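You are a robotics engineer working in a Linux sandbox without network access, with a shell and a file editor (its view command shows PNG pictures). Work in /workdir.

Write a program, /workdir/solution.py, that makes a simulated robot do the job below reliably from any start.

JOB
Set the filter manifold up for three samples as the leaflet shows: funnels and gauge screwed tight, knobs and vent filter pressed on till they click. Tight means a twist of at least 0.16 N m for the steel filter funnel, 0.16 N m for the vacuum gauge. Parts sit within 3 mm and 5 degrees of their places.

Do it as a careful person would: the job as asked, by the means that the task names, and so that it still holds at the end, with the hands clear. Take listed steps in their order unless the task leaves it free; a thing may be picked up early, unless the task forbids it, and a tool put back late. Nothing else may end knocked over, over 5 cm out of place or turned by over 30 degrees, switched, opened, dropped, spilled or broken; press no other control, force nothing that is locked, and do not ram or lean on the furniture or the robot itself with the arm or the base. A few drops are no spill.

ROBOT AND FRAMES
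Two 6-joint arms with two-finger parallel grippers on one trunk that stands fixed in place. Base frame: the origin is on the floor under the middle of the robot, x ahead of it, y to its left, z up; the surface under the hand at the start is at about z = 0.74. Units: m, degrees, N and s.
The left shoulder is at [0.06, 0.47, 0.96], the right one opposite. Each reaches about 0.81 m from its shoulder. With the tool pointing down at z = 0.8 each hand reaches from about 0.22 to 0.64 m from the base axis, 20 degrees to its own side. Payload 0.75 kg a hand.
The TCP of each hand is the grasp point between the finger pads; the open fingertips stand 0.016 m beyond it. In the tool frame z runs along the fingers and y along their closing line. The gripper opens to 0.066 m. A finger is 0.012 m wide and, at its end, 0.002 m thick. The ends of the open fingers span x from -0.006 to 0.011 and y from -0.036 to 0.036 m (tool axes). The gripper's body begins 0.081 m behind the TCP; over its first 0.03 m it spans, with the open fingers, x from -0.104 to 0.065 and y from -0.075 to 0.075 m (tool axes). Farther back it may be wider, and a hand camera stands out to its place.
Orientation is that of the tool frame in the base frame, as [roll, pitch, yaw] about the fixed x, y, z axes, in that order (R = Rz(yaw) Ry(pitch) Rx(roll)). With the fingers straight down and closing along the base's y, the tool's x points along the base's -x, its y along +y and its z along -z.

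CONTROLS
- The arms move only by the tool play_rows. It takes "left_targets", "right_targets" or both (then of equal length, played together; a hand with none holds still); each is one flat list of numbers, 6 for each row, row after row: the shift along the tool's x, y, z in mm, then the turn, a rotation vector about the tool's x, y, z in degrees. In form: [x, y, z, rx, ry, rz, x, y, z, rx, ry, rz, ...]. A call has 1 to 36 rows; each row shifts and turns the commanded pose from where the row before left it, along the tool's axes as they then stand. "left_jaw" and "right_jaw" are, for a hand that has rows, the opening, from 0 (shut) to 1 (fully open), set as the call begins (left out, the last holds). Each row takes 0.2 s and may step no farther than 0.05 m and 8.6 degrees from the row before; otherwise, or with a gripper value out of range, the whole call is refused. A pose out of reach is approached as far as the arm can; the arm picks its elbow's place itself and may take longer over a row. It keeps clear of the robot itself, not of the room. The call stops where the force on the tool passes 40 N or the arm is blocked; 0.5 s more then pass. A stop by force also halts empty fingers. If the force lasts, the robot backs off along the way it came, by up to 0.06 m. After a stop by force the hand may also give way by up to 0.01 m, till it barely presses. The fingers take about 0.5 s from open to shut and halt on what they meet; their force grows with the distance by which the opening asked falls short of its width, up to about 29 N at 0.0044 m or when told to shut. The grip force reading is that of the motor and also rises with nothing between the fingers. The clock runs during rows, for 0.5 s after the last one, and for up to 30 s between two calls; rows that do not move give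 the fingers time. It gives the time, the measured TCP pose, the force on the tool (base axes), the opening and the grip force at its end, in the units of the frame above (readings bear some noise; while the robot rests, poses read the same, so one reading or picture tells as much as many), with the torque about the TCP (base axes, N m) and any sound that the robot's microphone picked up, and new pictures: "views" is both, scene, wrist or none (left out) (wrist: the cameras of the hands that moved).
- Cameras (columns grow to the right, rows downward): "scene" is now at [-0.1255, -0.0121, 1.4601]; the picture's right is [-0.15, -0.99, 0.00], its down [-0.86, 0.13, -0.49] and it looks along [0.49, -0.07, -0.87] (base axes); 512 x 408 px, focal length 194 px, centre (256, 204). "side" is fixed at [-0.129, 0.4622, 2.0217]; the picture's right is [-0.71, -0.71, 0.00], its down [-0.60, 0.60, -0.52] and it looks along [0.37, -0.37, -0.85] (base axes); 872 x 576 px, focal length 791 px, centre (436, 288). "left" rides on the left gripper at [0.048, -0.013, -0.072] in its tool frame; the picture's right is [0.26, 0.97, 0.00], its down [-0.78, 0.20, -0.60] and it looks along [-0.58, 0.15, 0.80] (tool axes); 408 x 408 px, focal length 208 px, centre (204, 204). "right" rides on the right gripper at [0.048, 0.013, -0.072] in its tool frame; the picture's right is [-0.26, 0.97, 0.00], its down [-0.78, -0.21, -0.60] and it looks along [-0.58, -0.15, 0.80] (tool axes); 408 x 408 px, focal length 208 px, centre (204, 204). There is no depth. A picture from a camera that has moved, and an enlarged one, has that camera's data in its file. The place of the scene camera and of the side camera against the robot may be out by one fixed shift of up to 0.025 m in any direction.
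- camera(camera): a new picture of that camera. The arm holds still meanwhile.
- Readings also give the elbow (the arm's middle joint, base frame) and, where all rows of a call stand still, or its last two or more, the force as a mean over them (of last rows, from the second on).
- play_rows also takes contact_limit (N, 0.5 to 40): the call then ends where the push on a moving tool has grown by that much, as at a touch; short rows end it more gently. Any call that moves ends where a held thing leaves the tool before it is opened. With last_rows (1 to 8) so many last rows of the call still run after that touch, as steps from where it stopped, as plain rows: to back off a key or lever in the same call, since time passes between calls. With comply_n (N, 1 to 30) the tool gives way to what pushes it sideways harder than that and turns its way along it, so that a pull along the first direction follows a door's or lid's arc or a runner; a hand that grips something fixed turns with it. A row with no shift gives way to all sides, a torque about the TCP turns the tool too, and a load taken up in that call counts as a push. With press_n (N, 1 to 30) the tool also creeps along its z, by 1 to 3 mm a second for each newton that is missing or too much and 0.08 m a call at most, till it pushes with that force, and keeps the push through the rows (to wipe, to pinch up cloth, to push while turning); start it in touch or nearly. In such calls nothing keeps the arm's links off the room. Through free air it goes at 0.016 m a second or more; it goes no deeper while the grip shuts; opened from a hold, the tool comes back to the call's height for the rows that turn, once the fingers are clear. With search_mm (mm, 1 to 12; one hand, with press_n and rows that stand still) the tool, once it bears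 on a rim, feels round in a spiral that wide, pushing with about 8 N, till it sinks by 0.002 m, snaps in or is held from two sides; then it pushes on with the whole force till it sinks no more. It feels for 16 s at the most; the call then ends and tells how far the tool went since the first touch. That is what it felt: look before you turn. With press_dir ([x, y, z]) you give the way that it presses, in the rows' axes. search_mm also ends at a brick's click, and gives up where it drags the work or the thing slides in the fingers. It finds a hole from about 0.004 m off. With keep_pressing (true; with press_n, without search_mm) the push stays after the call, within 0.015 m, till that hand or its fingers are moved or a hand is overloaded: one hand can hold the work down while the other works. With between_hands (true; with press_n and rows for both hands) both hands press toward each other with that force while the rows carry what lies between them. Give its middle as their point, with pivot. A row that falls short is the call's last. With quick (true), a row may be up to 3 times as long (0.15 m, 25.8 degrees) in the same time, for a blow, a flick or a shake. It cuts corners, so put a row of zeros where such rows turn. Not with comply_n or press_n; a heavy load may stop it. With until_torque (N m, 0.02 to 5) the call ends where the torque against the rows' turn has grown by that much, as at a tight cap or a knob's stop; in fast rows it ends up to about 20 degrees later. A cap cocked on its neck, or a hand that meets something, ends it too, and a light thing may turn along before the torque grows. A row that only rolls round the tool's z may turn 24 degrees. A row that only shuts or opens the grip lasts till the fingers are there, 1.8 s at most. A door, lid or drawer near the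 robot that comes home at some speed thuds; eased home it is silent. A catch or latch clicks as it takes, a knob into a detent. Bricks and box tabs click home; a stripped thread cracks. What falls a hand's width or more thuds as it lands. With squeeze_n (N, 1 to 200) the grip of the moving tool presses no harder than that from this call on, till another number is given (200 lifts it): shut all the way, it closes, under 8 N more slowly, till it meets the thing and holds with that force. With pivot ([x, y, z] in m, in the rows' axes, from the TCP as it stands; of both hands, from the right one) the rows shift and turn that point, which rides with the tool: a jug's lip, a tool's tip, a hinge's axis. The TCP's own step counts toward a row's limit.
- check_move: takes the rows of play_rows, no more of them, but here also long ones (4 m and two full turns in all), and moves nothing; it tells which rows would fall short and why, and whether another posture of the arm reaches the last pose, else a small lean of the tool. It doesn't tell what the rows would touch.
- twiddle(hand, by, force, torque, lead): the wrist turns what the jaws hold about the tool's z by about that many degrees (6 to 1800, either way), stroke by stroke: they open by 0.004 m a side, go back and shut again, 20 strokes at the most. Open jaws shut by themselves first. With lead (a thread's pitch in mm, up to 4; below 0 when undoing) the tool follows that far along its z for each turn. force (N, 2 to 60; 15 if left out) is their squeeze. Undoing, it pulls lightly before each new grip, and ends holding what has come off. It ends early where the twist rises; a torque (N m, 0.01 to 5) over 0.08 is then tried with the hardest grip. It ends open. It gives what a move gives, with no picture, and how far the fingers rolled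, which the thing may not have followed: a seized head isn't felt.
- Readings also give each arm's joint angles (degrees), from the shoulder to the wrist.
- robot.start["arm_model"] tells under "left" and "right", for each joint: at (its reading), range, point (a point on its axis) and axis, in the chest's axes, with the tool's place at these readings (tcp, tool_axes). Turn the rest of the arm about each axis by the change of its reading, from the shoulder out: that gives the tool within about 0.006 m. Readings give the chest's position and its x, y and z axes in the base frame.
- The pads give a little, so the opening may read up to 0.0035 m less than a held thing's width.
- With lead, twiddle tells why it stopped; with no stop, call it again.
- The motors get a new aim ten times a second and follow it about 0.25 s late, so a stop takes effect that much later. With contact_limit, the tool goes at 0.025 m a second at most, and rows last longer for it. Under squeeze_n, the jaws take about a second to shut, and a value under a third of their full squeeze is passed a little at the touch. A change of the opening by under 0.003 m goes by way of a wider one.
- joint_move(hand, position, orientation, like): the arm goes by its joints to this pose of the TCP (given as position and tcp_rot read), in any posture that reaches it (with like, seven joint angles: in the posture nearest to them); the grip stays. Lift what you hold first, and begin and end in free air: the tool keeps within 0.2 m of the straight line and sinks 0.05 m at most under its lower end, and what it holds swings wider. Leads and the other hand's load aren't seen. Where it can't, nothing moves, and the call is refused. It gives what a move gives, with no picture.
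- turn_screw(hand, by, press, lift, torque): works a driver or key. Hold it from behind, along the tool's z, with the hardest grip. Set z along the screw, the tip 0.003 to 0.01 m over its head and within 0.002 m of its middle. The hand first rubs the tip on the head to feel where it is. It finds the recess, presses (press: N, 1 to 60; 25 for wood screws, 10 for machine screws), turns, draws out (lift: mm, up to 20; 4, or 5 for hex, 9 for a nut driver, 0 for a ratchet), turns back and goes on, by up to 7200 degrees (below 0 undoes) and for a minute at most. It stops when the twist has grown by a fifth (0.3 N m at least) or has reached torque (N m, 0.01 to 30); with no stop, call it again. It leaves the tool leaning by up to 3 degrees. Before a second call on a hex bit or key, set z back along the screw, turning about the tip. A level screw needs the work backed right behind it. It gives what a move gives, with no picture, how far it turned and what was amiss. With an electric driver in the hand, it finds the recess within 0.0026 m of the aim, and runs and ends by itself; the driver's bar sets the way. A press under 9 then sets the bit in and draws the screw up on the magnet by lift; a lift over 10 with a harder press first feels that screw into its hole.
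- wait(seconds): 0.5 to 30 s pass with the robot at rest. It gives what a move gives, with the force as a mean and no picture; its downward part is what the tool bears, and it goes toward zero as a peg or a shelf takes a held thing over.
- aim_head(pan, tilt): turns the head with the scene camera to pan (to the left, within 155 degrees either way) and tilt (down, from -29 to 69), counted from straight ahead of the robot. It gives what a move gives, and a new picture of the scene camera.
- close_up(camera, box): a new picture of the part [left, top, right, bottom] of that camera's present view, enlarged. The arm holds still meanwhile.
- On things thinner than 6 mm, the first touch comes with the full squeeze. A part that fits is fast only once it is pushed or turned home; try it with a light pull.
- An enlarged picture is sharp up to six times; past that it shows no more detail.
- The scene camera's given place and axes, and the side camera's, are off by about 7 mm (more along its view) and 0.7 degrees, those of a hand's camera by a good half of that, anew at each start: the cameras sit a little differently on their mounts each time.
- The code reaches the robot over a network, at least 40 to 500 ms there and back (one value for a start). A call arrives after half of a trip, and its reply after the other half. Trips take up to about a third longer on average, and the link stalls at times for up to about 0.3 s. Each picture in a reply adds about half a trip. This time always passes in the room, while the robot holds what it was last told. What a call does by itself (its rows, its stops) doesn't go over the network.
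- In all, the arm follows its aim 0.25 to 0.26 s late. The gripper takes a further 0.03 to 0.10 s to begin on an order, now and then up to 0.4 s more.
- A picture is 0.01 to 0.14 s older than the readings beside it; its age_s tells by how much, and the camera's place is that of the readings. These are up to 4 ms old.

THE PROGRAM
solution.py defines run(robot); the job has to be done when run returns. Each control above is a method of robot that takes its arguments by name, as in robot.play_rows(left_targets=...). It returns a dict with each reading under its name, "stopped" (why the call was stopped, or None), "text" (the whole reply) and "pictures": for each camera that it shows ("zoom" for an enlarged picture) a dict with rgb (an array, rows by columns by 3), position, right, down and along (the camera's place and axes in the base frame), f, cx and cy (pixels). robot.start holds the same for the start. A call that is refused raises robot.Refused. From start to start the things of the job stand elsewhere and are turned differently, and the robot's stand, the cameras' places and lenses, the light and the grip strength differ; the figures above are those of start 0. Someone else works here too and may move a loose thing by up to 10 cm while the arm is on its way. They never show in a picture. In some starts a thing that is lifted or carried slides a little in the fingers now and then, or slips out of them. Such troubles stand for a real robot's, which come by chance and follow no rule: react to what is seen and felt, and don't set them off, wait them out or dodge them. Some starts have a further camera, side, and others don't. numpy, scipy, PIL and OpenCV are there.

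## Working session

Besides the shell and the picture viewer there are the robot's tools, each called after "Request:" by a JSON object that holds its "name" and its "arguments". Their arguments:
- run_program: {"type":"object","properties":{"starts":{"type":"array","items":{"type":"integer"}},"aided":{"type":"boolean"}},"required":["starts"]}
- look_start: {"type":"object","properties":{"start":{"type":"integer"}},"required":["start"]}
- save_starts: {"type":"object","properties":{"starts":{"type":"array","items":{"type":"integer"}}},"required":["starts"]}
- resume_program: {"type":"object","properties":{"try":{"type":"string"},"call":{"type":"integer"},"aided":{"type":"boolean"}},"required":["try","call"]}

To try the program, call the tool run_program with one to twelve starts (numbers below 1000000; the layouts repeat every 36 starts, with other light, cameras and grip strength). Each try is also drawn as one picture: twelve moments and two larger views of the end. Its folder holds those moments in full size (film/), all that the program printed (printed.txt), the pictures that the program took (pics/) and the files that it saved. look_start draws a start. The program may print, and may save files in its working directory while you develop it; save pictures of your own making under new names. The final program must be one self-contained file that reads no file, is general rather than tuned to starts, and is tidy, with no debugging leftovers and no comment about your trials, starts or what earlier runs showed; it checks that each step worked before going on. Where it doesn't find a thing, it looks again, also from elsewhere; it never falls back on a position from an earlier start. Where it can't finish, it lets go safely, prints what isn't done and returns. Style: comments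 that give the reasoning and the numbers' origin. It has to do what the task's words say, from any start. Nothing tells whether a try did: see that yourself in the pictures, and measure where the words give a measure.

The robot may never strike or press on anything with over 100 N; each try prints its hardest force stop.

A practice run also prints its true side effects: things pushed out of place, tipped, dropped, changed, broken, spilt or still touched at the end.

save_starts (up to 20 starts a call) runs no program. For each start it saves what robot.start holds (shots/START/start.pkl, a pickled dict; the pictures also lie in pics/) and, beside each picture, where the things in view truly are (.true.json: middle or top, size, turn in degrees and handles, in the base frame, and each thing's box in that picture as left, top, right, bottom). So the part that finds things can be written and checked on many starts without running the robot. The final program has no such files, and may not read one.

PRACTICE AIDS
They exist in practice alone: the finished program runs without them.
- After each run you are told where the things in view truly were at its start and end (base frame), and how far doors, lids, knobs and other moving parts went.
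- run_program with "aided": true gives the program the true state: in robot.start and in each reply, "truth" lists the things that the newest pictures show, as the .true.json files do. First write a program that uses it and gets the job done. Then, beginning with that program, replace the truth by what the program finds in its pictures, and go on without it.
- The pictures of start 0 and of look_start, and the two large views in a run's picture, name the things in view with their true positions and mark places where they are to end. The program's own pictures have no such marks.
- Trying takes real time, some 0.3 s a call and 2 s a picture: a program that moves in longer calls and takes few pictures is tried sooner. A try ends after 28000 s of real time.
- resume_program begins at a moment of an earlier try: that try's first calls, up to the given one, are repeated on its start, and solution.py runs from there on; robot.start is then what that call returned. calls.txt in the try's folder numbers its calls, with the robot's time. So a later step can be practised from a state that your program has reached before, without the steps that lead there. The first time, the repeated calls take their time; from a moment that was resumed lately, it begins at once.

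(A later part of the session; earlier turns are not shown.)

```bash
cd /workdir; cat src/00_head.py src/40_things.py src/45_finding.py
```

```text
"""Sets the filter manifold up for three samples, in the order of its leaflet.

The parts fit with about a millimetre to spare, while the hands truly lie several
millimetres and degrees from where they are read. So all fine work goes by sight:

* The scene camera finds the manifold and the loose parts, by colour and outline.
* Before each grip and each seat, models of the part, the load and the manifold are
  fitted to the edges in the hand camera's picture. The fits also teach each arm
  how its readings err.
* Knobs and vent filter are pressed till they click, gauge and funnels are turned
  till the twist rises, and each part is looked at on its seat before the next.
* If a part has been moved, has slipped or sits badly, the table is searched anew,
  what has fallen over is stood up, and the step is done again.

Lengths are in metres and angles in degrees, unless marked as mm. Poses are 4 x 4
matrices.
"""

from collections import Counter, namedtuple
from contextlib import suppress
from functools import cached_property
from itertools import islice, product

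import cv2
import numpy as np
from numpy.linalg import norm
from scipy.linalg import block_diag
from scipy.spatial import ConvexHull
from scipy.spatial.distance import cdist
from scipy.spatial.transform import Rotation


class Trouble(Exception):
    """A step did not work; it may be tried again."""


# --------------------------------------------------------------------------
# The things of the job. Sizes (mm) are measured on their outlines in close-ups.
# --------------------------------------------------------------------------

# From the robot's description; the shoulder is the left one, and the reach leaves the elbow a little bent.
TABLE = 0.74
SHOULDER = np.array([0.06, 0.47, 0.96])
REACH = 0.78
FULLY_OPEN = 0.066


class Kind:
    """A kind of part, with its origin in the middle of its underside.

    tip: how high the fingertips stand when they hold it; width: the grip there.
    band: the height at which the fingers hold it when they come from the side.
    paint: rings (radius, height, colour) by which it is told from the others.
    sure: the score from which a sighting of it standing leaves no doubt.
    falls: the tilts at which it may lie once it has fallen; a flat part leans on a neighbour.
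    fixing: "laid", "pressed" or "screwed"; turns: the length of its thread.
    """

    def __init__(self, name, profile, circles=(), *, tip, width, band, paint,
                 sure=0.38, falls=(15, 30, 50), fixing="laid", turns=0):
        self.name, self.tip, self.width, self.band = name, tip * MM, width * MM, band * MM
        self.paint, self.sure, self.falls, self.fixing, self.turns = paint, sure, falls, fixing, turns
        self.shape = [Turned(profile, circles)]
        self.radius, self.height = np.max(profile, 0) * MM
        self.middle, self.extent = Z * self.height / 2, np.hypot(self.radius, self.height / 2)

    def resting(self, place, tilt, heading):
        """Its pose with its middle over a place on the table and its top tilted to that heading."""
        R = turn(Z, heading) @ turn(Y, tilt)
        lowest = (self.shape[0].profile @ R[2, ::2]).min()
        return pose((*(place - R @ self.middle)[:2], TABLE - lowest), R)


# From afar a knob on its side looks much like one that stands, hence its high bar.
KNOB = Kind("valve knob", [(11.3, 0), (11.7, 17.5)], [(4, 0)],
            tip=3, width=24, band=9, paint=[(2, 18, "yellow"), (8, 18, "yellow")],
            sure=0.8, falls=(90, 180), fixing="pressed")
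GAUGE = Kind("vacuum gauge", [(7, 0), (7, 14), (21.8, 14), (21.8, 29.6), (19.2, 31.2)],
             tip=7, width=44, band=21, paint=[(8, 31.2, "white"), (16, 31.2, "white"), (21.8, 25, "black")],
             falls=(52, 90, 180), fixing="screwed", turns=3)
VENT = Kind("vent filter", [(7.6, 0), (7.6, 12), (16, 12), (16, 20), (3.6, 20), (3.6, 28)],
            tip=7, width=32, band=16, paint=[(7, 20, "white"), (13, 20, "white")],
            falls=(57, 90, 147), fixing="pressed")
SUPPORT = Kind("filter support", [(22, 0), (22, 9), (18, 9), (18, 12), (16.75, 13)],
               tip=1.5, width=44, band=5, paint=[(5, 13, "grey"), (14, 13, "grey"), (20.3, 10, "not green")])
HOLDER = Kind("membrane holder", [(22, 0), (22, 11)], [(18.6, 11)],
              tip=2.5, width=44, band=6, paint=[(20.3, 11, "green"), (9, 11, "white")])
RING = Kind("seal ring", [(17.5, 0), (17.5, 3.9), (22, 3.9), (22, 11)], [(13.7, 11)],
            tip=5, width=44, band=8, paint=[(16, 11, "red"), (20, 11, "red")])
FUNNEL = Kind("funnel", [(28.5, 0), (28.5, 17.3), (28.3, 38.2), (22.4, 43.7), (28, 79), (28, 92)],
              [(25.1, 92)], tip=68, width=56, band=28, paint=[(16, 92, "black"), (28.5, 8, "black")],
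              falls=(90,), fixing="screwed", turns=2)
LID = Kind("funnel lid", [(22, 0), (22, 5), (28, 5), (28, 8.3), (7.35, 10.4), (8.3, 24.5), (7.1, 26)],
           tip=13, width=16, band=19, paint=[(4, 26, "black"), (17, 9.5, "steel")])

# The manifold's origin is on the table under its middle station; its valves
# point to -x and its hose nipple to -y.
STATIONS = (95, 0, -95)
DISC_TOP, VALVE_X, VALVE_TOP, PORT_Y, PORT_TOP = 66, -56, 40, 163, 58


def manifold_shape():
    """A tube with a disc and a valve at each station, and a port and a foot at each end."""
    shape = [Turned([(15, -187), (15, 187)], at=(0, 0, 30), axis=Y, ends=False)]
    for y in STATIONS:
        disc = [(23.7, -15.5), (23.7, 0), (7, 0)]
        shape += [Turned(disc + [(7, 4.1), (6, 5.1)], disc + [(3.8, 5.1)], (0, y, DISC_TOP), ends=False),
                  Turned([(11, -24), (11, 0), (4, 0), (4, 8.6)], at=(VALVE_X, y, VALVE_TOP)),
                  Turned([(5.6, VALVE_X), (5.6, 0)], at=(0, y, 31.5), axis=X, ends=False)]
    foot = [(-68, 4), (-68, 15.4), (-22, 51.5), (22, 51.5), (68, 15.4), (68, 4)]
    lines = [(k + i, k + (i + 1) % 6) for k in (0, 6) for i in range(6)] + [(i, i + 6) for i in range(6)]
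    for side, radius, height in ((1, 3.1, 9), (-1, 4, 7)):
        port = [(10, -27.5), (10, 0), (radius, 0), (radius, height)]
        shape += [Turned(port, at=(0, side * PORT_Y, PORT_TOP)),
                  Block([(x, side * y, z) for y in (187, 202.4) for x, z in foot], lines)]
    return shape


MANIFOLD = manifold_shape()


def fingers(opening):
    """The two wedge-shaped fingers in the tool frame, each with its wider root."""
    wedge = [(9.14, 0, 16.25), (-0.91, 0, 16), (8.86, 2.17, 16.25), (-25.96, 6.8, -55),
             (20.46, 25.52, -40), (20.09, 5.36, -40), (-25.96, 20, -55)]
    root = [(x, y, z) for y in (6.5, 28) for x, z in ((20, -40), (27, -48), (27, -56), (-26, -56))]
    out = Y * (opening / MM / 2 + 0.23)
    return [Block((corners + out) * (1, side, 1), lines) for side in (1, -1)
            for corners, lines in ((wedge, [(0, 1), (1, 3), (2, 4), (0, 5)]), (root, []))]


# --------------------------------------------------------------------------
# Finding things on the table, in any camera's picture
# --------------------------------------------------------------------------

# score: from 0 to 1; pose and camera: in the base frame.
Sighting = namedtuple("Sighting", "score kind pose view camera")


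def sliding(mm, degrees=0.01):
    """Covariance of a thing that stands level at a known height."""
    return spread((mm, mm, 0.3), (0.1, 0.1, degrees))


def lying(kind, T, mm):
    """Covariance of a fallen part, whose tilt and heading are in doubt as well."""
    return spread((mm, mm, 1), 4, pose(kind.middle, T[:3, :3].T))


def circle(radius, height, count=24):
    a = np.linspace(0, 2 * np.pi, count, endpoint=False)
    return np.c_[radius * np.cos(a), radius * np.sin(a), np.full(count, height)]


def on_table(view, camera, pixel):
    """Where a pixel's ray meets the table; one near the horizon just ends far off."""
    way = camera[:3, :3] @ view.ray(pixel)
    return camera[:3, 3] + way * (TABLE - camera[2, 3]) / min(way[2], -0.2)


def likely_places(view, camera, around, rings, count=5):
    """Where the table, seen from above, has these rings of colour with blue so far around."""
    cell = 2.5 * MM
    corners = np.array([on_table(view, camera, view.size * (u, v))[:2] for u in (0, 1) for v in (0, 1)])
    # Only what is both in the picture and in front of the arms.
    low, high = np.maximum(corners.min(0), (0.1, -1.0)), np.minimum(corners.max(0), (0.8, 0.6))
    if np.any(high - low < 0.05):
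        return []
    grid = np.dstack(np.meshgrid(*[np.arange(a, b, cell) for a, b in zip(low, high)], TABLE))

    def share(radius, height, colour):
        at = view.project(apply(inv(camera), grid + Z * height))
        n = int(radius / cell) + 1
        kernel = np.maximum(1 - abs(np.hypot(*np.mgrid[-n:n + 1, -n:n + 1]) - radius / cell), 0)
        return cv2.filter2D(sample(view.colours[colour], at) * view.shows(at), -1, kernel / kernel.sum())

    score = np.sqrt(share(around + 8 * MM, 0, "table").clip(0))
    for radius, height, colour in rings:
        # Of a ring on the side wall, less than half is ever in sight.
        most = 0.4 if radius * MM >= around else 1
        score *= np.minimum(share(radius * MM, height * MM, colour) / most, 1)
    return [grid[row, col] for (col, row), value in peaks(score, 5, count) if value > 0.06]


def paint_share(view, kind, T, screens):
    """How much of its least well matched colour a part at T shows; none if its first is hidden."""
    shares = []
    for radius, height, colour in kind.paint:
        points = circle(radius * MM, height * MM)
        points = apply(T, points[~hidden_by([(kind.shape, HERE)], inv(T)[:3, 3], points, -0.3 * MM)])
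        at = view.project(points)
        at = at[view.shows(at) & ~hidden_by(screens, np.zeros(3), points, MM)]
        if len(at) >= 6:
            shares.append(sample(view.colours[colour], at[None]).mean())
        elif not shares:
            return 0.0
    return min(shares)


def own_share(view, kind, T, beneath, screens):
    """How much a part at T shows of what the things beneath it lack: a vivid colour, or else some edges."""
    radius, height, colour = kind.paint[0]
    if colour in ("yellow", "green", "red"):
        at = view.project(apply(T, circle(radius * MM, height * MM)))
        return sample(view.colours[colour], at[None]).mean()
    at, normals = view.trace(T, *outline(view, [(kind.shape, HERE)], T, screens))
    own = cdist(at, view.project(outline(view, beneath, HERE)[0])).min(1) > 4
    return np.sum(own & (abs(view.edge_offsets(at, normals, 2)) < 0.8)) / max(own.sum(), 1)


def outline_score(view, kind, f, screens):
    """How well a fit's edges match; a part that is half hidden can't score in full.
    Nor can a likeness in the leaflet or off the table, which has little blue around it."""
    whole = len(visible_edges([(kind.shape, HERE)], inv(f.T)[:3, 3], 3 * norm(f.T[:3, 3]) / view.f)[0])
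    middle = apply(f.T, kind.middle)
    halo = apply(pose(middle, swing(Z, unit(middle))), circle(kind.extent + 4 * MM, 0))
    at = view.project(halo)
    open_view = view.shows(at) & ~hidden_by(screens, np.zeros(3), 2 * halo, MM)
    blue = (sample(view.colours["table"], at[None]) * open_view).sum() / max(open_view.sum(), 1)
    return np.sqrt(f.share * f.count / whole) * min(1, blue / 0.6)


def standing(view, camera, kinds, known):
    """All that may be a part of these kinds standing on the table.
    known: the things, with their poses, whose places are known already."""
    screens = [(shape, inv(camera) @ T) for shape, T in known]
    for kind in kinds:
        for place in likely_places(view, camera, kind.radius, kind.paint):
            guess = inv(camera) @ pose(place)
            if paint_share(view, kind, guess, screens):
                f = fit(view, [(kind.shape, HERE)], guess, sliding(4), screens, tries=1)
                score = outline_score(view, kind, f, screens) * np.sqrt(paint_share(view, kind, f.T, screens))
                yield Sighting(score, kind, levelled(camera @ f.T, TABLE), view, camera)


def covered(view, screens):
    """A picture that is 1 where the screens are, and 0 elsewhere; every fourth pixel is traced."""
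    u, v = np.meshgrid(*[np.arange(1.5, size, 4) for size in view.size])
    rays = np.c_[(np.c_[u.ravel(), v.ravel()] - view.centre) / view.f, np.ones(u.size)]
    hidden = hidden_by(screens, np.zeros(3), 2 * rays, 3 * MM)
    return cv2.resize(np.float32(hidden).reshape(u.shape), view.size)


def match_blot(view, camera, kind, T, reach, ground):
    """Slides a part at T over the table till it covers none of the ground and some
    of its own colour, and has ground just around it: (how well, pose)."""
    eye = apply(inv(T), camera[:3, 3])
    skin = np.vstack([circle(r, z, 12) for r, z in kind.shape[0].profile]) - kind.middle
    inside, outside = kind.middle + 0.8 * skin, kind.middle + 1.25 * skin
    outside = outside[~hidden_by([(kind.shape, HERE)], eye, 2 * outside - eye, MM)]
    steps = np.linspace(-reach, reach, 15 if reach else 1)
    shifts = np.array(list(product(steps, steps, [0])))
    inside, outside = [view.project(apply(inv(camera), apply(T, points) + shifts[:, None]))
                       for points in (inside, outside)]
    own = np.minimum(5 * sample(view.colours[kind.paint[-1][2]], inside).mean(1), 1)
    score = own * (1 - sample(ground, inside).mean(1)) * sample(ground, outside).mean(1)
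    return score.max(), pose(shifts[score >= score.max() - 0.01].mean(0)) @ T


def fallen(view, camera, kinds, known, edge):
    """All that may be a part of these kinds lying tipped over. Each blot that is on the
    table, in reach and no known thing is tried in all the ways in which they can lie."""
    screens = [(shape, inv(camera) @ T) for shape, T in known]
    taken = covered(view, screens)
    ground = np.maximum(view.colours["table"], taken)

    def possible(place):
        return place[0] > edge and norm(abs(place) - SHOULDER) < REACH

    for kind in kinds:
        size = min(kind.radius, kind.height / 2) / MM
        blot = [(0.3 * size, size, "not table"), (0.8 * size, size, "not table")]
        lies = [(tilt, heading) for tilt in kind.falls
                for heading in (range(0, 360, 15) if tilt < 180 else [0])]
        for place in likely_places(view, camera, kind.extent, blot, count=60):
            at = view.project(apply(inv(camera), place + Z * size * MM))
            # A blot's middle may be 2 cm off its part's.
            if sample(taken, at[None, None]) or not possible(place + 0.02 * X):
                continue
            rough = [match_blot(view, camera, kind, kind.resting(place, *lie), 0.8 * kind.extent, ground)
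                     for lie in lies]
            least = max(0.3, 0.8 * max(match for match, _ in rough))
            for T in (T for match, T in rough if match > least):
                f = fit(view, [(kind.shape, HERE)], inv(camera) @ T, lying(kind, T, 4), screens, tries=5)
                # Steel mirrors the blue, so that even a true match may be no better than 0.6.
                # In a tie with a standing part, that one is the likelier.
                match, _ = match_blot(view, camera, kind, camera @ f.T, 0, ground)
                score = 0.95 * outline_score(view, kind, f, screens) * np.sqrt(min(1, match / 0.6))
                if possible(apply(camera @ f.T, kind.middle)):
                    yield Sighting(score, kind, camera @ f.T, view, camera)


def best_sightings(found, wanted, known):
    """Takes the best of the sightings that don't contradict one another;
    wanted tells how many of each kind."""
    taken = []
    for s in sorted(found, key=lambda s: -s.score):
        # A part in plain sight scores 0.5 or more, a chance likeness seldom 0.3.
        if s.score < 0.3 or sum(t.kind is s.kind for t in taken) >= wanted[s.kind]:
            continue
        others = known + [(t.kind.shape, t.pose) for t in taken]
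        screens = [(shape, inv(s.camera) @ T) for shape, T in others]
        middles = [T[:3, 3] for _, T in known] + [apply(t.pose, t.kind.middle) for t in taken]
        apart = norm((middles - apply(s.pose, s.kind.middle))[:, :2], axis=1).min() > s.kind.radius + 8 * MM
        if apart and (lean(s.pose) > 1 or paint_share(s.view, s.kind, inv(s.camera) @ s.pose, screens)):
            taken.append(s)
    return taken


def find_manifold(views, assembly, askew):
    """The manifold's pose, turned by so many degrees at most, and the scene camera's, corrected
    so that the manifold stands level on the table; None if no picture shows it."""
    rough = []
    # Its outline is slid 60 pixels each way from each of twelve points of each picture.
    for view, u, v in product(views, (0.3, 0.5, 0.7), (0.15, 0.38, 0.62, 0.85)):
        middle = view.size * (u, v)
        guess = inv(view.told) @ pose(on_table(view, view.told, middle))
        points, ways = outline(view, assembly, guess, pixels=10)
        for yaw in range(-askew, askew + 1, 3):
            score = view.shift_scores(*view.trace(guess @ pose(rotation=turn(Z, yaw)), points, ways), 60)
            (spot, value), = peaks(score, 4, 1)
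            place = on_table(view, view.told, middle + spot - 60)
            rough.append((value * len(points), view, pose(place, turn(Z, yaw))))
    fits = []
    # The stations look alike, so that a rough match may be one station off.
    for (_, view, T), y in product(sorted(rough, key=lambda r: -r[0])[:4], STATIONS):
        guess = inv(view.told) @ T @ pose(Y * y * MM)
        # The camera's stated errors, and those of the rough search.
        cov = spread(15, 0.7, inv(guess)) + sliding(15, 2)
        fits.append(fit(view, assembly, guess, cov, tries=40))
    best = max(fits, key=lambda f: f.count * f.share)
    if best.share < 0.55:
        return None
    level = levelled(views[0].told @ best.T, TABLE)
    return level, level @ inv(best.T)
```

```bash
cd /workdir; cat src/60_bench.py src/65_plan.py
```

```text
# --------------------------------------------------------------------------
# What stands where
# --------------------------------------------------------------------------

class Part:
    def __init__(self, kind, T):
        self.kind, self.pose = kind, T

    @property
    def fallen(self):
        return lean(self.pose) > 10


def bulk(kind, T):
    """Points on the cylinder around a part at T."""
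    return apply(T, np.vstack([circle(kind.radius, z, 10) for z in (0, kind.height / 2, kind.height)]))


# pose: in the manifold's frame; entry: how far above it the part first meets
# what takes it; thread: how far above it the part rests before it is turned.
Seat = namedtuple("Seat", "kind pose entry thread")


def seats(kind, x, ys, z, entry, thread=0):
    return [Seat(kind, pose(np.array([x, y, z]) * MM), entry * MM, thread * MM) for y in ys]


# In the order of the leaflet's steps. The heights (mm) follow from the profiles: support,
# holder and ring nest by 4, and the funnel's nut reaches down over them onto the disc.
SEATS = (seats(KNOB, VALVE_X, STATIONS, VALVE_TOP, entry=9.5)
         + seats(GAUGE, 0, [PORT_Y], PORT_TOP, entry=10, thread=4)
         + seats(VENT, 0, [-PORT_Y], PORT_TOP, entry=8)
         + seats(SUPPORT, 0, STATIONS, DISC_TOP, entry=5.5)
         + seats(HOLDER, 0, STATIONS, DISC_TOP + 9, entry=4)
         + seats(RING, 0, STATIONS, DISC_TOP + 16, entry=4)
         + seats(FUNNEL, 0, STATIONS, DISC_TOP - 8, entry=35, thread=6)
         + seats(LID, 0, STATIONS, DISC_TOP + 78, entry=6))

WALL_TOP = TABLE + 0.27  # of the leaflet, the tallest thing on the table


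class Bench:
    """The table's contents, in the base frame as the scene camera sees it."""

    def __init__(self, robot):
        self.robot = robot
        self.overview = None  # the scene camera's whole picture,
        self.camera = None  # and its corrected pose
        self.manifold = None
        self.edge = None  # the x at which the table comes into sight
        self.walls = np.zeros((0, 2))
        self.loose, self.filled = [], []  # the parts still to fit, and the seats that are done
        self.unchecked = None  # the loose part that is on the next seat already
        self.looks, self.found = [], []  # the pictures of the latest search, and the sightings in them

    def place(self, seat):
        return self.manifold @ seat.pose

    def assembly(self):
        """The manifold and what is on it, in its own frame."""
        return [(MANIFOLD, HERE)] + [(seat.kind.shape, seat.pose) for seat in self.filled]

    def fixed_things(self):
        return [(shape, self.manifold @ T) for shape, T in self.assembly()]

    def loose_things(self, but=None):
        return [(part.kind.shape, part.pose) for part in self.loose if part is not but]

    # ---- The scene camera

    def close_up(self, corners):
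        at = self.overview.project(apply(inv(self.overview.told), corners))
        box = np.r_[np.maximum(at.min(0), 0), np.minimum(at.max(0), self.overview.size)]
        return View(self.robot.close_up(camera="scene", box=box.astype(int).tolist())["pictures"]["zoom"])

    def close_ups(self):
        """Three near and three far close-ups that cover the arms' reach, at about a pixel a millimetre."""
        return [self.close_up(list(product((x, x + 0.3), (y, y + 0.46), (TABLE, TABLE + 0.06))))
                for x in (0.15, 0.45) for y in (0.02, -0.44, -0.9)]

    def locate(self):
        """Finds the manifold and all around it. Each further look turns the head
        anew and allows the manifold to lie more askew to the table's edge."""
        for pan, tilt, askew in ((-15, 55, 12), (-25, 48, 45), (-5, 62, 180)):
            self.overview = View(self.robot.aim_head(pan=pan, tilt=tilt)["pictures"]["scene"])
            views = self.close_ups()
            if found := find_manifold(views, self.assembly(), askew):
                self.manifold, self.camera = found
                self.scan(views, self.camera)
                self.take_stock()
                self.edge, self.walls = self.find_edge(), self.find_walls(views[3:])
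                return
        raise Trouble("the manifold is not in sight")

    def follow_manifold(self, views):
        """Finds the manifold anew if these close-ups no longer show it where it stood."""
        guess = inv(self.camera) @ self.manifold
        fits = [fit(view, self.assembly(), guess, sliding(3, 1), tries=6) for view in views]
        if max(fits, key=lambda f: f.count).share < 0.5:
            if found := find_manifold(views, self.assembly(), 45):
                self.manifold = levelled(self.camera @ inv(found[1]) @ found[0], TABLE)

    def find_edge(self):
        """The nearest line across the table that is mostly blue."""
        grid = np.dstack(np.meshgrid(np.arange(0.1, 0.5, 5 * MM), np.linspace(-0.3, 0.3, 30), TABLE))
        blue = sample(self.overview.colours["table"], self.overview.project(apply(inv(self.camera), grid)))
        return grid[0, np.argmax(blue.mean(0) > 0.5), 0]

    def find_walls(self, views):
        """The outlines of the large pale things behind the manifold: leaflet, bottles, box.
        Cast onto the table, an outline encloses the ground that its thing stands on."""
        points = [np.zeros((0, 3))]
        for view in views:
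            # Closing the mask wipes out the print.
            pale = cv2.morphologyEx(np.uint8(view.rgb.min(2) > 150), cv2.MORPH_CLOSE, np.ones((7, 7)))
            for contour in cv2.findContours(pale, cv2.RETR_EXTERNAL, cv2.CHAIN_APPROX_NONE)[0]:
                if cv2.contourArea(contour) > 800:
                    points.append([on_table(view, self.camera, pixel) for pixel in contour[::8, 0]])
        points = np.vstack(points)
        points = points[(points[:, 0] > self.manifold[0, 3] + 0.12) & (points[:, 0] < REACH + 0.14)]
        ours = hidden_by(self.fixed_things() + self.loose_things(), self.camera[:3, 3], points, 6 * MM)
        return np.unique(points[~ours, :2].round(2), axis=0)

    # ---- The loose parts

    def wanted(self):
        """How many parts of each kind should be on the table."""
        return Counter(seat.kind for seat in SEATS[len(self.filled) + bool(self.unchecked):])

    def scan(self, views, camera, in_front=()):
        """Adds what these pictures show standing on the table to the sightings."""
        known = [*self.fixed_things(), *in_front]
        for view in views:
            self.looks.append((view, camera, known))
            self.found += standing(view, camera, self.wanted(), known)

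    def best(self):
        return best_sightings(self.found, self.wanted(), self.fixed_things())

    def take_stock(self):
        """Makes the best sightings the loose parts; tells which are not seen for sure."""
        best = self.best()
        self.loose = [Part(s.kind, s.pose) for s in best] + ([self.unchecked] if self.unchecked else [])
        return self.wanted() - Counter(s.kind for s in best if s.score > s.kind.sure)

    def find_fallen(self):
        """What stands in none of the pictures may lie in one."""
        missing = self.take_stock()
        upright = [(s.kind.shape, s.pose) for s in self.best() if s.score > s.kind.sure]
        for view, camera, known in self.looks if missing else ():
            # The robot's own plate can hide the table's first few centimetres.
            self.found += fallen(view, camera, missing, known + upright, self.edge - 0.025)
        self.take_stock()

    def posts(self, but=None):
        """All that is in the way, as upright cylinders: x, y, radius, top."""
        # The manifold's tube, feet, ports, discs and valves (mm).
        own = [(0, y, 16, 46) for y in range(-215, 200, 20)]
        own += [(x, y, 11, min(52, 76 - 0.8 * abs(x))) for y in (-195, 195) for x in range(-60, 61, 20)]
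        own += [(0, y, 11, PORT_TOP + 10) for y in (-PORT_Y, PORT_Y)]
        own += [(0, y, 24, DISC_TOP + 3) for y in STATIONS]
        own += [(VALVE_X, y, 12, VALVE_TOP + 10) for y in STATIONS]
        own = np.array(own) * MM
        tops, radii = [apply(self.manifold, own[:, [0, 1, 3]])], [own[:, 2]]
        parts = [Part(seat.kind, self.place(seat)) for seat in self.filled]
        for part in parts + [part for part in self.loose if part is not but]:
            top = bulk(part.kind, part.pose)[:, 2].max()
            for share in (0.2, 0.5, 0.8) if part.fallen else (0.5,):
                tops.append([(*apply(part.pose, Z * share * part.kind.height)[:2], top)])
                radii.append([part.kind.radius])
        tops.append(np.c_[self.walls, np.full(len(self.walls), WALL_TOP)])
        radii.append(np.full(len(self.walls), 5 * MM))
        tops = np.vstack(tops)
        return np.c_[tops[:, :2], np.concatenate(radii), tops[:, 2]]


# --------------------------------------------------------------------------
# Choosing grips and ways that touch nothing
# --------------------------------------------------------------------------

# The plate that the arms stand on ends so far ahead of a shoulder, beyond it and below it.
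PLATE = (0.12, 0.13, 0.127)
# The gap kept on the way: a centimetre of sag, and as much again for cut corners and a load that slides.
ROOM = 0.025
FINGERTIPS = np.array([(-1, 0, 16), (9, 0, 16)]) * MM
# A tool that is tilted against the part's axis reaches farther. Below zero, the
# camera is on its upper side. Only a fallen part can be gripped from the side.
TILTS = (0, 12, 22, 30, 37, 48, 60, -22, -33)
SIDE_TILTS = (75, 90, 110, 135, -70, -90, -110, -130)


def hand_points(opening):
    """Points on the hand's outside, in the tool frame, as side views of it show it."""
    points = []
    for z in np.linspace(16, -54, 8):
        back = (16 - z) / 70
        widths = np.linspace(-1 - 26 * back, 9 + 22 * back, 2 + int(3 * back))
        for x, y, side in product(widths, (6 * back, 2 + 27 * back), (1, -1)):
            points.append((x, side * (opening / MM / 2 + y), z))
    rail, camera = ((-27, 27), (-76, 76), (-95, -58)), ((40, 68), (-25, 25), (-90, -62))
    bracket, wrist = ((-105, -45), (-30, 30), (-125, -81)), ((-38, 38), (-38, 38), (-225, -125))
    for box in (rail, camera, bracket, wrist):
        grid = np.array(list(product(*[np.linspace(a, b, 2 + (b - a) // 25) for a, b in box])))
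        points += [p for p in grid if any(value in ends for value, ends in zip(p, box))]
    return np.array(points) * MM


def arm_cloud(arm, q, points):
    """These points of the tool at the joints q, followed by some on the forearm's underside."""
    tool = arm.true_pose(q)
    elbow = arm.shoulder + arm.errors[:3] + turn(Z, q[0]) @ turn(Y, q[1]) @ UPPER_ARM
    return np.vstack([apply(tool, points), np.linspace(apply(tool, -Z * HAND), elbow, 12) - Z * 0.035])


def past_plate(arm, cloud):
    """How far each point is ahead of the plate, beyond its end and above it."""
    return (cloud - arm.shoulder - arm.errors[:3]) * (1, arm.sign, 1) - np.array(PLATE) * (1, 1, -1)


def plate_gap(arm, cloud):
    return past_plate(arm, cloud).max(1).min()


def past_posts(cloud, posts):
    """How far each point is beside each of the posts near by, and how far above it."""
    low, high = cloud.min(0) - 0.08, cloud.max(0) + 0.08
    posts = posts[np.all((posts[:, :2] > low[:2]) & (posts[:, :2] < high[:2]), axis=1)]
    return cdist(cloud[:, :2], posts[:, :2]) - posts[:, 2], cloud[:, 2:] - posts[:, 3]


def clearance(arm, q, points, posts):
    """The least gap between the things around and the forearm or these points of the tool."""
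    cloud = arm_cloud(arm, q, points)
    # Only the fingers may come near the table.
    over_table = cloud[:len(points)][points[:, 2] < -0.05, 2].min() - TABLE
    return min(over_table, plate_gap(arm, cloud), np.maximum(*past_posts(cloud, posts)).min(initial=0.05))


# ---- Grips

def grip_pose(kind, tilt):
    """A part in the tool frame, gripped with the tool tilted about its closing line."""
    # Flat parts lie in the middle of the fingertips, screwed ones on the wrist's axis.
    point = np.array([0.5, 0, 2] if kind.fixing == "screwed" else [4, 0, 13]) * MM
    R = turn(Y, -tilt) @ DOWN
    height = kind.band if tilt in SIDE_TILTS else kind.tip - ((FINGERTIPS - point) @ R[2]).min()
    return inv(pose(Z * height - R @ point, R))


def depth(kind, tool, held):
    """How far the fingertips reach down past the top of the part between them."""
    return bulk(kind, tool @ held)[:, 2].max() - apply(tool, FINGERTIPS)[:, 2].min()


def open_for(kind):
    """8 mm a side clear the part and spare its neighbours."""
    return min(FULLY_OPEN, kind.width + 16 * MM)


def tool_for(place, yaw, held):
    """The tool's pose when the part that it holds is at a place, turned by yaw about its axis."""
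    return place @ pose(rotation=turn(Z, yaw)) @ inv(held)


# All parts are round, so the yaw is free, and may differ between taking and putting.
# Each term of a cost comes to about 1 where a grip begins to be awkward in that respect.
Grip = namedtuple("Grip", "cost arm tilt yaw")


def cheapest(options):
    return min(options, key=lambda option: option[0], default=None)


def alike(options, grip):
    """The options that hold a part with the same hand and tilt as this grip."""
    return [g for g in options if g.arm is grip.arm and g.tilt == grip.tilt]


def grips(arms, kind, place, posts, rise, tilts=TILTS + SIDE_TILTS):
    """All ways in which a hand can come down from so high on a part at this place."""
    points = hand_points(open_for(kind))
    # What the part stands on is not in the way.
    posts = posts[norm(posts[:, :2] - place[:2, 3], axis=1) > 5 * MM]
    found = []
    for arm, tilt, yaw in product(arms, tilts, range(-180, 180, 15)):
        tool = tool_for(place, yaw, grip_pose(kind, tilt))
        slant, above = 180 - lean(tool), raised(tool, rise)
        # Coming straight down, the fingers pass a part only if they close within 10 degrees of level.
        if slant > max(TILTS) + 3 or abs(tool[2, 1]) > 0.18:
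            continue
        if in_range(q := arm.joints(tool)) and in_range(high := arm.joints(above)):
            gap = min(clearance(arm, q, points, posts), plate_gap(arm, apply(above, points)) + 5 * MM)
            if gap > 3 * MM:
                # A nearly straight elbow leaves no reach for corrections.
                stretch = max(0, 40 - min(q[2], high[2])) / 7
                cost = 0.04 / min(gap, ROOM) + stretch + (q[5] / 150) ** 4 + (slant / 22) ** 2
                found.append(Grip(cost, arm, tilt, yaw))
    return found


def transfers(takes, puts):
    """(cost, take, put) for each hand and tilt that can do both."""
    found = []
    for grip in {(g.arm.side, g.tilt): g for g in takes}.values():
        take, put = cheapest(alike(takes, grip)), cheapest(alike(puts, grip))
        if put:
            found.append((take.cost + put.cost, take, put))
    return found


def stroke(options, grip):
    """The lowest and the highest yaw to which the hand can turn from this grip without a break."""
    yaws = {g.yaw % 360 for g in alike(options, grip)}
    low = high = grip.yaw
    while (low - 15) % 360 in yaws and high - low < 330:
        low -= 15
    while (high + 15) % 360 in yaws and high - low < 330:
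        high += 15
    return low, high


# ---- Ways

def lifted(arm, q, height):
    """The joints on the way up or down to a height: straight, but drawn in as far
    as the reach demands and leaning away from the edge of the plate."""
    tool, path = arm.true_pose(q), []
    inward = unit((arm.shoulder - tool[:3, 3]) * (1, 1, 0))
    for z in np.linspace(tool[2, 3], height, 2 + int(abs(height - tool[2, 3]) / 0.01))[1:]:
        if z > TABLE + 0.05 and plate_gap(arm, tool[None, :3, 3]) < 0.045:
            tool[0, 3] += abs(z - tool[2, 3])
        tool[2, 3] = z
        while arm.joints(tool)[2] < min(q[2], 32) - 0.5:
            tool[:3, 3] += inward * 0.5 * MM
        # Of the roll's two readings beyond a half turn, the one that goes on from here.
        path.append(np.clip(q + (arm.joints(tool) - q + 180) % 360 - 180, *JOINT_RANGE))
    return path


def clear_place(arm, q, points, posts, floor):
    """The lowest place straight over or under the tool's, and not under the floor, that has
    ROOM all round. Over the table it keeps 1 cm more, for a funnel to fall clear of the fingers."""
    cloud = arm_cloud(arm, q, points)
    beside, above = past_posts(cloud, posts)
    plate = past_plate(arm, cloud)
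    gaps = np.r_[cloud[:, 2] - TABLE - 0.01, above[beside < ROOM], plate[plate[:, :2].max(1) < ROOM, 2]]
    x, y, z = arm.true_pose(q)[:3, 3]
    return x, y, max(z + ROOM - gaps.min(), floor)


def cheapest_track(start, goal, toll):
    """The joints from start to goal, in steps of about 2 cm, with the least sum of tolls. Each step
    may change to the next of nine lanes, in which the arm is drawn in by about 2.5 cm more."""
    far = abs(goal - start)
    tracks = {0: (0, [start])}
    for middle in np.linspace(start, goal, 5 + int(far[:3].max() / 2 + far[5] / 12))[1:]:
        before, tracks = tracks, {}
        for lane in range(min(max(before) + 2, 9)):
            q = np.clip(middle + lane * np.array([0, -4, 6, 0, -2, 0]), *JOINT_RANGE)
            cost, track = cheapest((cost + 0.02 * (lane != last), track)
                                   for last, (cost, track) in before.items() if abs(lane - last) <= 1)
            tracks[lane] = (cost + toll(q), [*track, q])
    return tracks[0][1]


def route(arm, goal, opening, posts, edge):
    """The joints on a way to the goal that clears all. A load is carried low, round tall things
    rather than over them, and away from the table's edge: if it falls, it can be picked up again.
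    An empty hand stays up at the higher end's level."""
    points = hand_points(max(opening, arm.opening))
    ends = arm.tool[2, 3] + 0.01, arm.true_pose(goal)[2, 3]
    floor = TABLE if arm.load else max(ends)
    if arm.load:
        points = np.vstack([points, bulk(arm.load.kind, arm.held)])
    # A wall that either end is close to may be passed as closely, since it is too tall to get over.
    posts, walls = posts.copy(), posts[:, 3] == WALL_TOP
    gap = min(clearance(arm, q, points, posts[walls]) for q in (arm.q, goal))
    posts[walls, 2] -= ROOM - np.clip(gap - 2 * MM, 8 * MM, ROOM)

    def toll(q):
        """Within 8 cm of the edge, each centimetre counts like three of height."""
        x, _, z = clear_place(arm, q, points, posts, floor)
        return z + (3 * max(0, edge + 0.08 - x) if arm.load else 0)

    path = track = cheapest_track(arm.q, goal, toll)
    # Twice, because lifting draws a stretched arm in, and so over other things.
    for _ in range(2):
        places = np.array([clear_place(arm, q, points, posts, floor) for q in path])
        places[[0, -1], 2] = np.maximum(places[[0, -1], 2], ends)
        # Ramps of 3 in 2 reach each height 15 mm before it is needed.
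        heights = (places[:, 2] - 1.5 * np.maximum(cdist(places[:, :2], places[:, :2]) - 0.015, 0)).max(1)
        path = [lifted(arm, q, z)[-1] for q, z in zip(track, heights)]
    return [*lifted(arm, arm.q, heights[0]), *path[1:-1], *lifted(arm, goal, heights[-1])[::-1], goal]
```

```bash
cd /workdir; sed -n 1,260p src/70_job.py
```

```text
# --------------------------------------------------------------------------
# The job
# --------------------------------------------------------------------------

# The task asks for 0.16 N m. The joints' friction shows in the reading by up to 0.1, so
# that FIRM proves it; the thread's end stop reads above HARD.
FIRM, HARD = 0.25, 0.45
# With this squeeze (N) the pads slip at about HARD, so that they can't strip a thread.
TURNING_GRIP = 18
# A load is looked at so high over its place: near enough to see both, yet clear if it has slid.
HOVER = 0.022
ATTEMPTS = 7  # for each seat


class Job:
    def __init__(self, robot):
        self.robot = robot
        self.bench = Bench(robot)
        self.left, self.right = self.arms = Arm(robot, "left"), Arm(robot, "right")
        self.tried, self.failed = [], []  # the grips of this attempt at a seat, and of those before

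    def assemble(self):
        self.prepare()
        for seat in SEATS:
            self.failed = []
            for attempt in range(ATTEMPTS):
                self.tried = []
                try:
                    if attempt:
                        self.survey(seat, attempt)
                    self.install(seat)
                    break
                except (Trouble, self.robot.Refused) as trouble:
                    print(f"Setback: {trouble}.")
                    self.failed += self.tried
                    self.clear_hands()
            else:
                raise Trouble(f"the {seat.kind.name} could not be fitted")

    def prepare(self):
        for arm in self.arms:
            arm.set_aim(arm.parked)
        self.bench.locate()
        # Each hand looks at the manifold from its own side, well above the funnels.
        self.calibrate(self.left, (-0.1, 0.27, 0.2), yaw=-75)
        self.calibrate(self.right, (-0.08, -0.08, 0.18), yaw=45)
        self.sweep()

    def install(self, seat):
        """Fills a seat, or goes on with the part that is on it already."""
        kind, begun = seat.kind, False
        if part := self.bench.unchecked:
            grip = cheapest(self.puts(seat))
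            self.bench.unchecked = None
            self.pick(part, grip)
            # What may have caught on its thread or stem must not be pulled off again.
            begun = kind.fixing != "laid" and self.offset(grip.arm, seat)[2] < seat.thread + 3 * MM
        else:
            grip = self.fetch(seat)
            self.tried.append(grip)
        arm = grip.arm
        arm.heard = ""
        if not begun:
            self.lower(arm, seat, grip.yaw)
        try:
            if kind.fixing == "pressed":
                self.press_home(arm, seat)
            if kind.fixing == "screwed":
                self.screw_home(arm, seat, grip, begun)
        finally:
            self.let_go(arm)
            self.sight_seat(arm, seat, expected=True)
        self.inspect(arm, seat)

    def inspect(self, arm, seat):
        """Counts a seat as done if its part is seen within the task's 3 mm and 5 degrees."""
        bench, kind = self.bench, seat.kind
        if not bench.unchecked:
            raise Trouble(f"the {kind.name} is not seen on its seat")
        off = inv(bench.place(seat)) @ bench.unchecked.pose
        if norm(apply(off, kind.middle) - kind.middle) > 3 * MM or lean(off) > 5:
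            raise Trouble(f"the {kind.name} does not sit right")
        if kind.fixing == "pressed" and arm.click == "pop":
            raise Trouble(f"the {kind.name} has popped loose")
        bench.loose.remove(bench.unchecked)
        bench.filled.append(seat)
        bench.unchecked = None

    # ---- Getting about

    def travel(self, arm, goal, opening=None):
        other = self.left if arm is self.right else self.right
        # Only one arm at a time may be swung toward the middle.
        if other.q[0] * other.sign < -12 and goal[0] * arm.sign < -12:
            self.park(other)
        arm.follow(route(arm, goal, opening or 0, self.bench.posts(), self.bench.edge), opening=opening)

    def park(self, arm):
        if norm(arm.q - arm.parked) > 5:
            self.travel(arm, arm.parked)

    def clear_hands(self):
        """Puts down what the hands still hold and parks them; after a stop, once more."""
        for arm, _ in product(self.arms, range(2)):
            try:
                if arm.load:
                    self.put_aside(arm)
                self.park(arm)
            except (Trouble, self.robot.Refused) as trouble:
                print(f"Setback: {trouble}.")

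    # ---- Looking. At its true pose, half or more of a thing's edges are found; by chance, a third at most.

    def calibrate(self, arm, place, yaw):
        """Finds how a hand's camera sits, and by the manifold how far the arm's readings are out."""
        first = View(self.robot.start["pictures"][arm.side])
        for shift, more in ((0, 0), (0.04, 25), (-0.02, -25)):
            lookout = pose(place + (X - Z) * shift, turn(Z, yaw + more) @ DOWN)
            self.travel(arm, arm.joints(self.bench.manifold @ lookout), FULLY_OPEN)
            view = arm.view()
            with suppress(Trouble):
                arm.find_camera([first, view])
                self.sight_manifold(arm, view, tries=200)
                return
        raise Trouble(f"the {arm.side} camera does not show the fingers and the manifold")

    def survey(self, seat, attempt):
        """After a setback anything may have moved: searches the table and the seat anew."""
        bench, kind = self.bench, seat.kind
        views = bench.close_ups()
        bench.follow_manifold(views)
        expected, bench.unchecked = bool(bench.unchecked), None
        bench.looks, bench.found = [], []
        # From afar, a part on the seat looks like one on the table behind it; a hand must tell which.
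        bench.scan(views, bench.camera, [(kind.shape, bench.place(seat))])
        if kind in bench.take_stock() or expected:
            _, arm, tilt, yaw = cheapest(self.puts(seat))
            above = raised(bench.place(seat), seat.entry + kind.height - kind.tip + 0.02)
            self.travel(arm, arm.joints(tool_for(above, yaw, grip_pose(kind, tilt))), open_for(kind))
            self.sight_seat(arm, seat, expected)
        self.sweep(aside=(-0.09, 0, 0.09)[attempt % 3])
        bench.find_fallen()

    def sweep(self, aside=0):
        """Looks with the hands for what the scene camera doesn't show, first under the plate's edge.
        From 21 cm up, these pictures overlap and cover the arms' reach."""
        near, far = product([0.26], (-0.68, -0.38, -0.1, 0.2)), product([0.46], (0.15, -0.25, -0.65))
        for x, y in (*near, *far):
            if not self.bench.take_stock():
                return
            arm = self.left if y > 0 else self.right
            lookout = pose((x, y + aside, TABLE + 0.21) + arm.errors[:3], DOWN)
            self.travel(arm, arm.joints(lookout), FULLY_OPEN)
            self.bench.scan([arm.view()], arm.camera, [(fingers(arm.opening), arm.tool)])
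        self.bench.take_stock()

    def sight_manifold(self, arm, view, tries=30, shaken=False):
        """Finds the hand's place against the manifold. That stands loose, so tightening may shift it."""
        bench = self.bench
        for doubt, count in ((sliding(3, 1) if shaken else sliding(0.3, 0.05), tries), (sliding(12, 4), 200)):
            f = arm.sight(view, bench.assembly(), bench.manifold, doubt, bench.loose_things(), count)
            if f.share > 0.42:
                bench.manifold = levelled(arm.learn(f, bench.manifold, doubt), TABLE)
                return
        raise Trouble(f"the {arm.side} camera does not show the manifold")

    def sight_part(self, arm, part, tries, least):
        """Finds a part from close by; the scene camera places it to about 5 mm."""
        doubt = lying(part.kind, part.pose, 5) if part.fallen else sliding(5)
        others = self.bench.fixed_things() + self.bench.loose_things(but=part)
        f = arm.sight(arm.view(), [(part.kind.shape, HERE)], part.pose, doubt, others, tries)
        if f.share < least:
            raise Trouble(f"the {part.kind.name} is not where it was")
        part.pose = arm.learn(f, part.pose, doubt)

    @staticmethod
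    def sight_load(arm, view):
        """Finds how the load sits in the fingers; if it has slid, by a wider search."""
        kind = arm.load.kind
        pads = pose(apply(inv(arm.held), Z * 0.01))

        def look(held, aside, down, degrees, tries):
            # The pads leave it free only to slide between them and to swing about their closing line.
            cov = spread((aside, 0.4, down), (1, degrees, 0.3), pads)
            return fit(view, [(kind.shape, HERE)], inv(arm.mount) @ held, cov, arm.screens([])[:1], tries)

        f = look(arm.held, 1.5, 1.5, 3, tries=12)
        if f.share < 0.55 or f.surprise > 2:
            f = max(f, look(arm.held @ pose(-6 * MM * Z), 3, 7, 6, tries=90), key=lambda f: f.share)
        if f.share < 0.4 and arm.load.fallen:
            # Held from the side, its weight may have swung it far.
            swung = [pads @ pose(rotation=turn(Y, angle)) @ inv(pads) for angle in range(-60, 61, 10)]
            f = max((look(arm.held @ T, 4, 4, 4, tries=40) for T in swung), key=lambda f: f.share)
        if f.share < 0.4 or arm.opening < kind.width / 2:
            raise Trouble(f"the {kind.name} has slipped")
        arm.held = arm.mount @ f.T

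    def sight_seat(self, arm, seat, expected):
        """Looks whether a part is on this seat, and how; it becomes the unchecked one."""
        bench, kind, view = self.bench, seat.kind, arm.view()
        part = Part(kind, bench.place(seat))
        bench.loose.append(part)
        self.sight_manifold(arm, view, shaken=kind.fixing == "screwed")
        screens = arm.screens([])

        def look(height, cov, tries):
            guess = inv(arm.camera) @ raised(bench.place(seat), height)
            return fit(view, [(kind.shape, HERE)], guess, cov, screens, tries)

        f, perched = look(0, spread(1.5, 2), tries=6), look(4 * MM, spread(3, 5), tries=60)
        if perched.share > f.share + 0.1:
            f = perched
        # Much of its outline also fits the part beneath, so it must show what only it has.
        beneath = [(shape, inv(arm.camera) @ T) for shape, T in bench.fixed_things()]
        if f.share > (0.35 if expected else 0.45) and own_share(view, kind, f.T, beneath, screens) > 0.3:
            part.pose, bench.unchecked = arm.camera @ f.T, part
        else:
            bench.loose.remove(part)

    # ---- Planning

    def varied(self, options):
        """Makes grips like those that failed dearer, so that the next attempt has another view."""
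        def likeness(grip):
            return sum((g.yaw - grip.yaw + 40) % 360 < 80 for g in self.failed if g.arm is grip.arm)

        return [grip._replace(cost=grip.cost + 0.7 * likeness(grip)) for grip in options]

    def grips_at(self, part, T):
        return grips(self.arms, part.kind, T, self.bench.posts(but=part), rise=0.04)

    def puts(self, seat):
        """The grips at a seat. An upright hand works most exactly, and screwing wants long strokes."""
        bench, kind = self.bench, seat.kind
        puts = grips(self.arms, kind, bench.place(seat), bench.posts(but=bench.unchecked), seat.entry + 0.02)
        if not puts:
            raise Trouble(f"no hand can reach the seat of the {kind.name}")
        puts = [g._replace(cost=g.cost + (g.tilt / 20) ** 2) for g in self.varied(puts)]
        if kind.fixing == "screwed":
            for i, g in enumerate(puts):
                low, high = stroke(puts, g)
                short = 60 / (g.yaw - low + 15) + 300 / (high - low + 1)
                puts[i] = g._replace(cost=g.cost + (g.tilt / 15) ** 2 + short)
        return puts

    def best_view(self, arm, seat):
        """Of the grips at a seat that suit the load, the one from which the camera sees the manifold best.
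        Near edges count most, and the tube's flanks not at all: they say nothing about places along it."""
        found = []
        for grip in alike(self.puts(seat), arm.grip):
            T = inv(tool_for(raised(seat.pose, seat.entry), grip.yaw, arm.held) @ arm.mount)
            points, ways = outline(arm.last_view, self.bench.assembly(), T, arm.screens([]), pixels=8)
            worth = np.sum((0.15 / apply(T, points[abs(ways[:, 1]) < 0.999])[:, 2]) ** 2)
            found.append(grip._replace(cost=grip.cost + 25 / np.sqrt(worth + 1)))
        if not found:
            raise Trouble(f"the {seat.kind.name} can't be seated in this grip")
        return cheapest(found)

    def spots(self, part, take, put):
        """Free spots of the table, 6 cm apart. First come those that have room, keep
```

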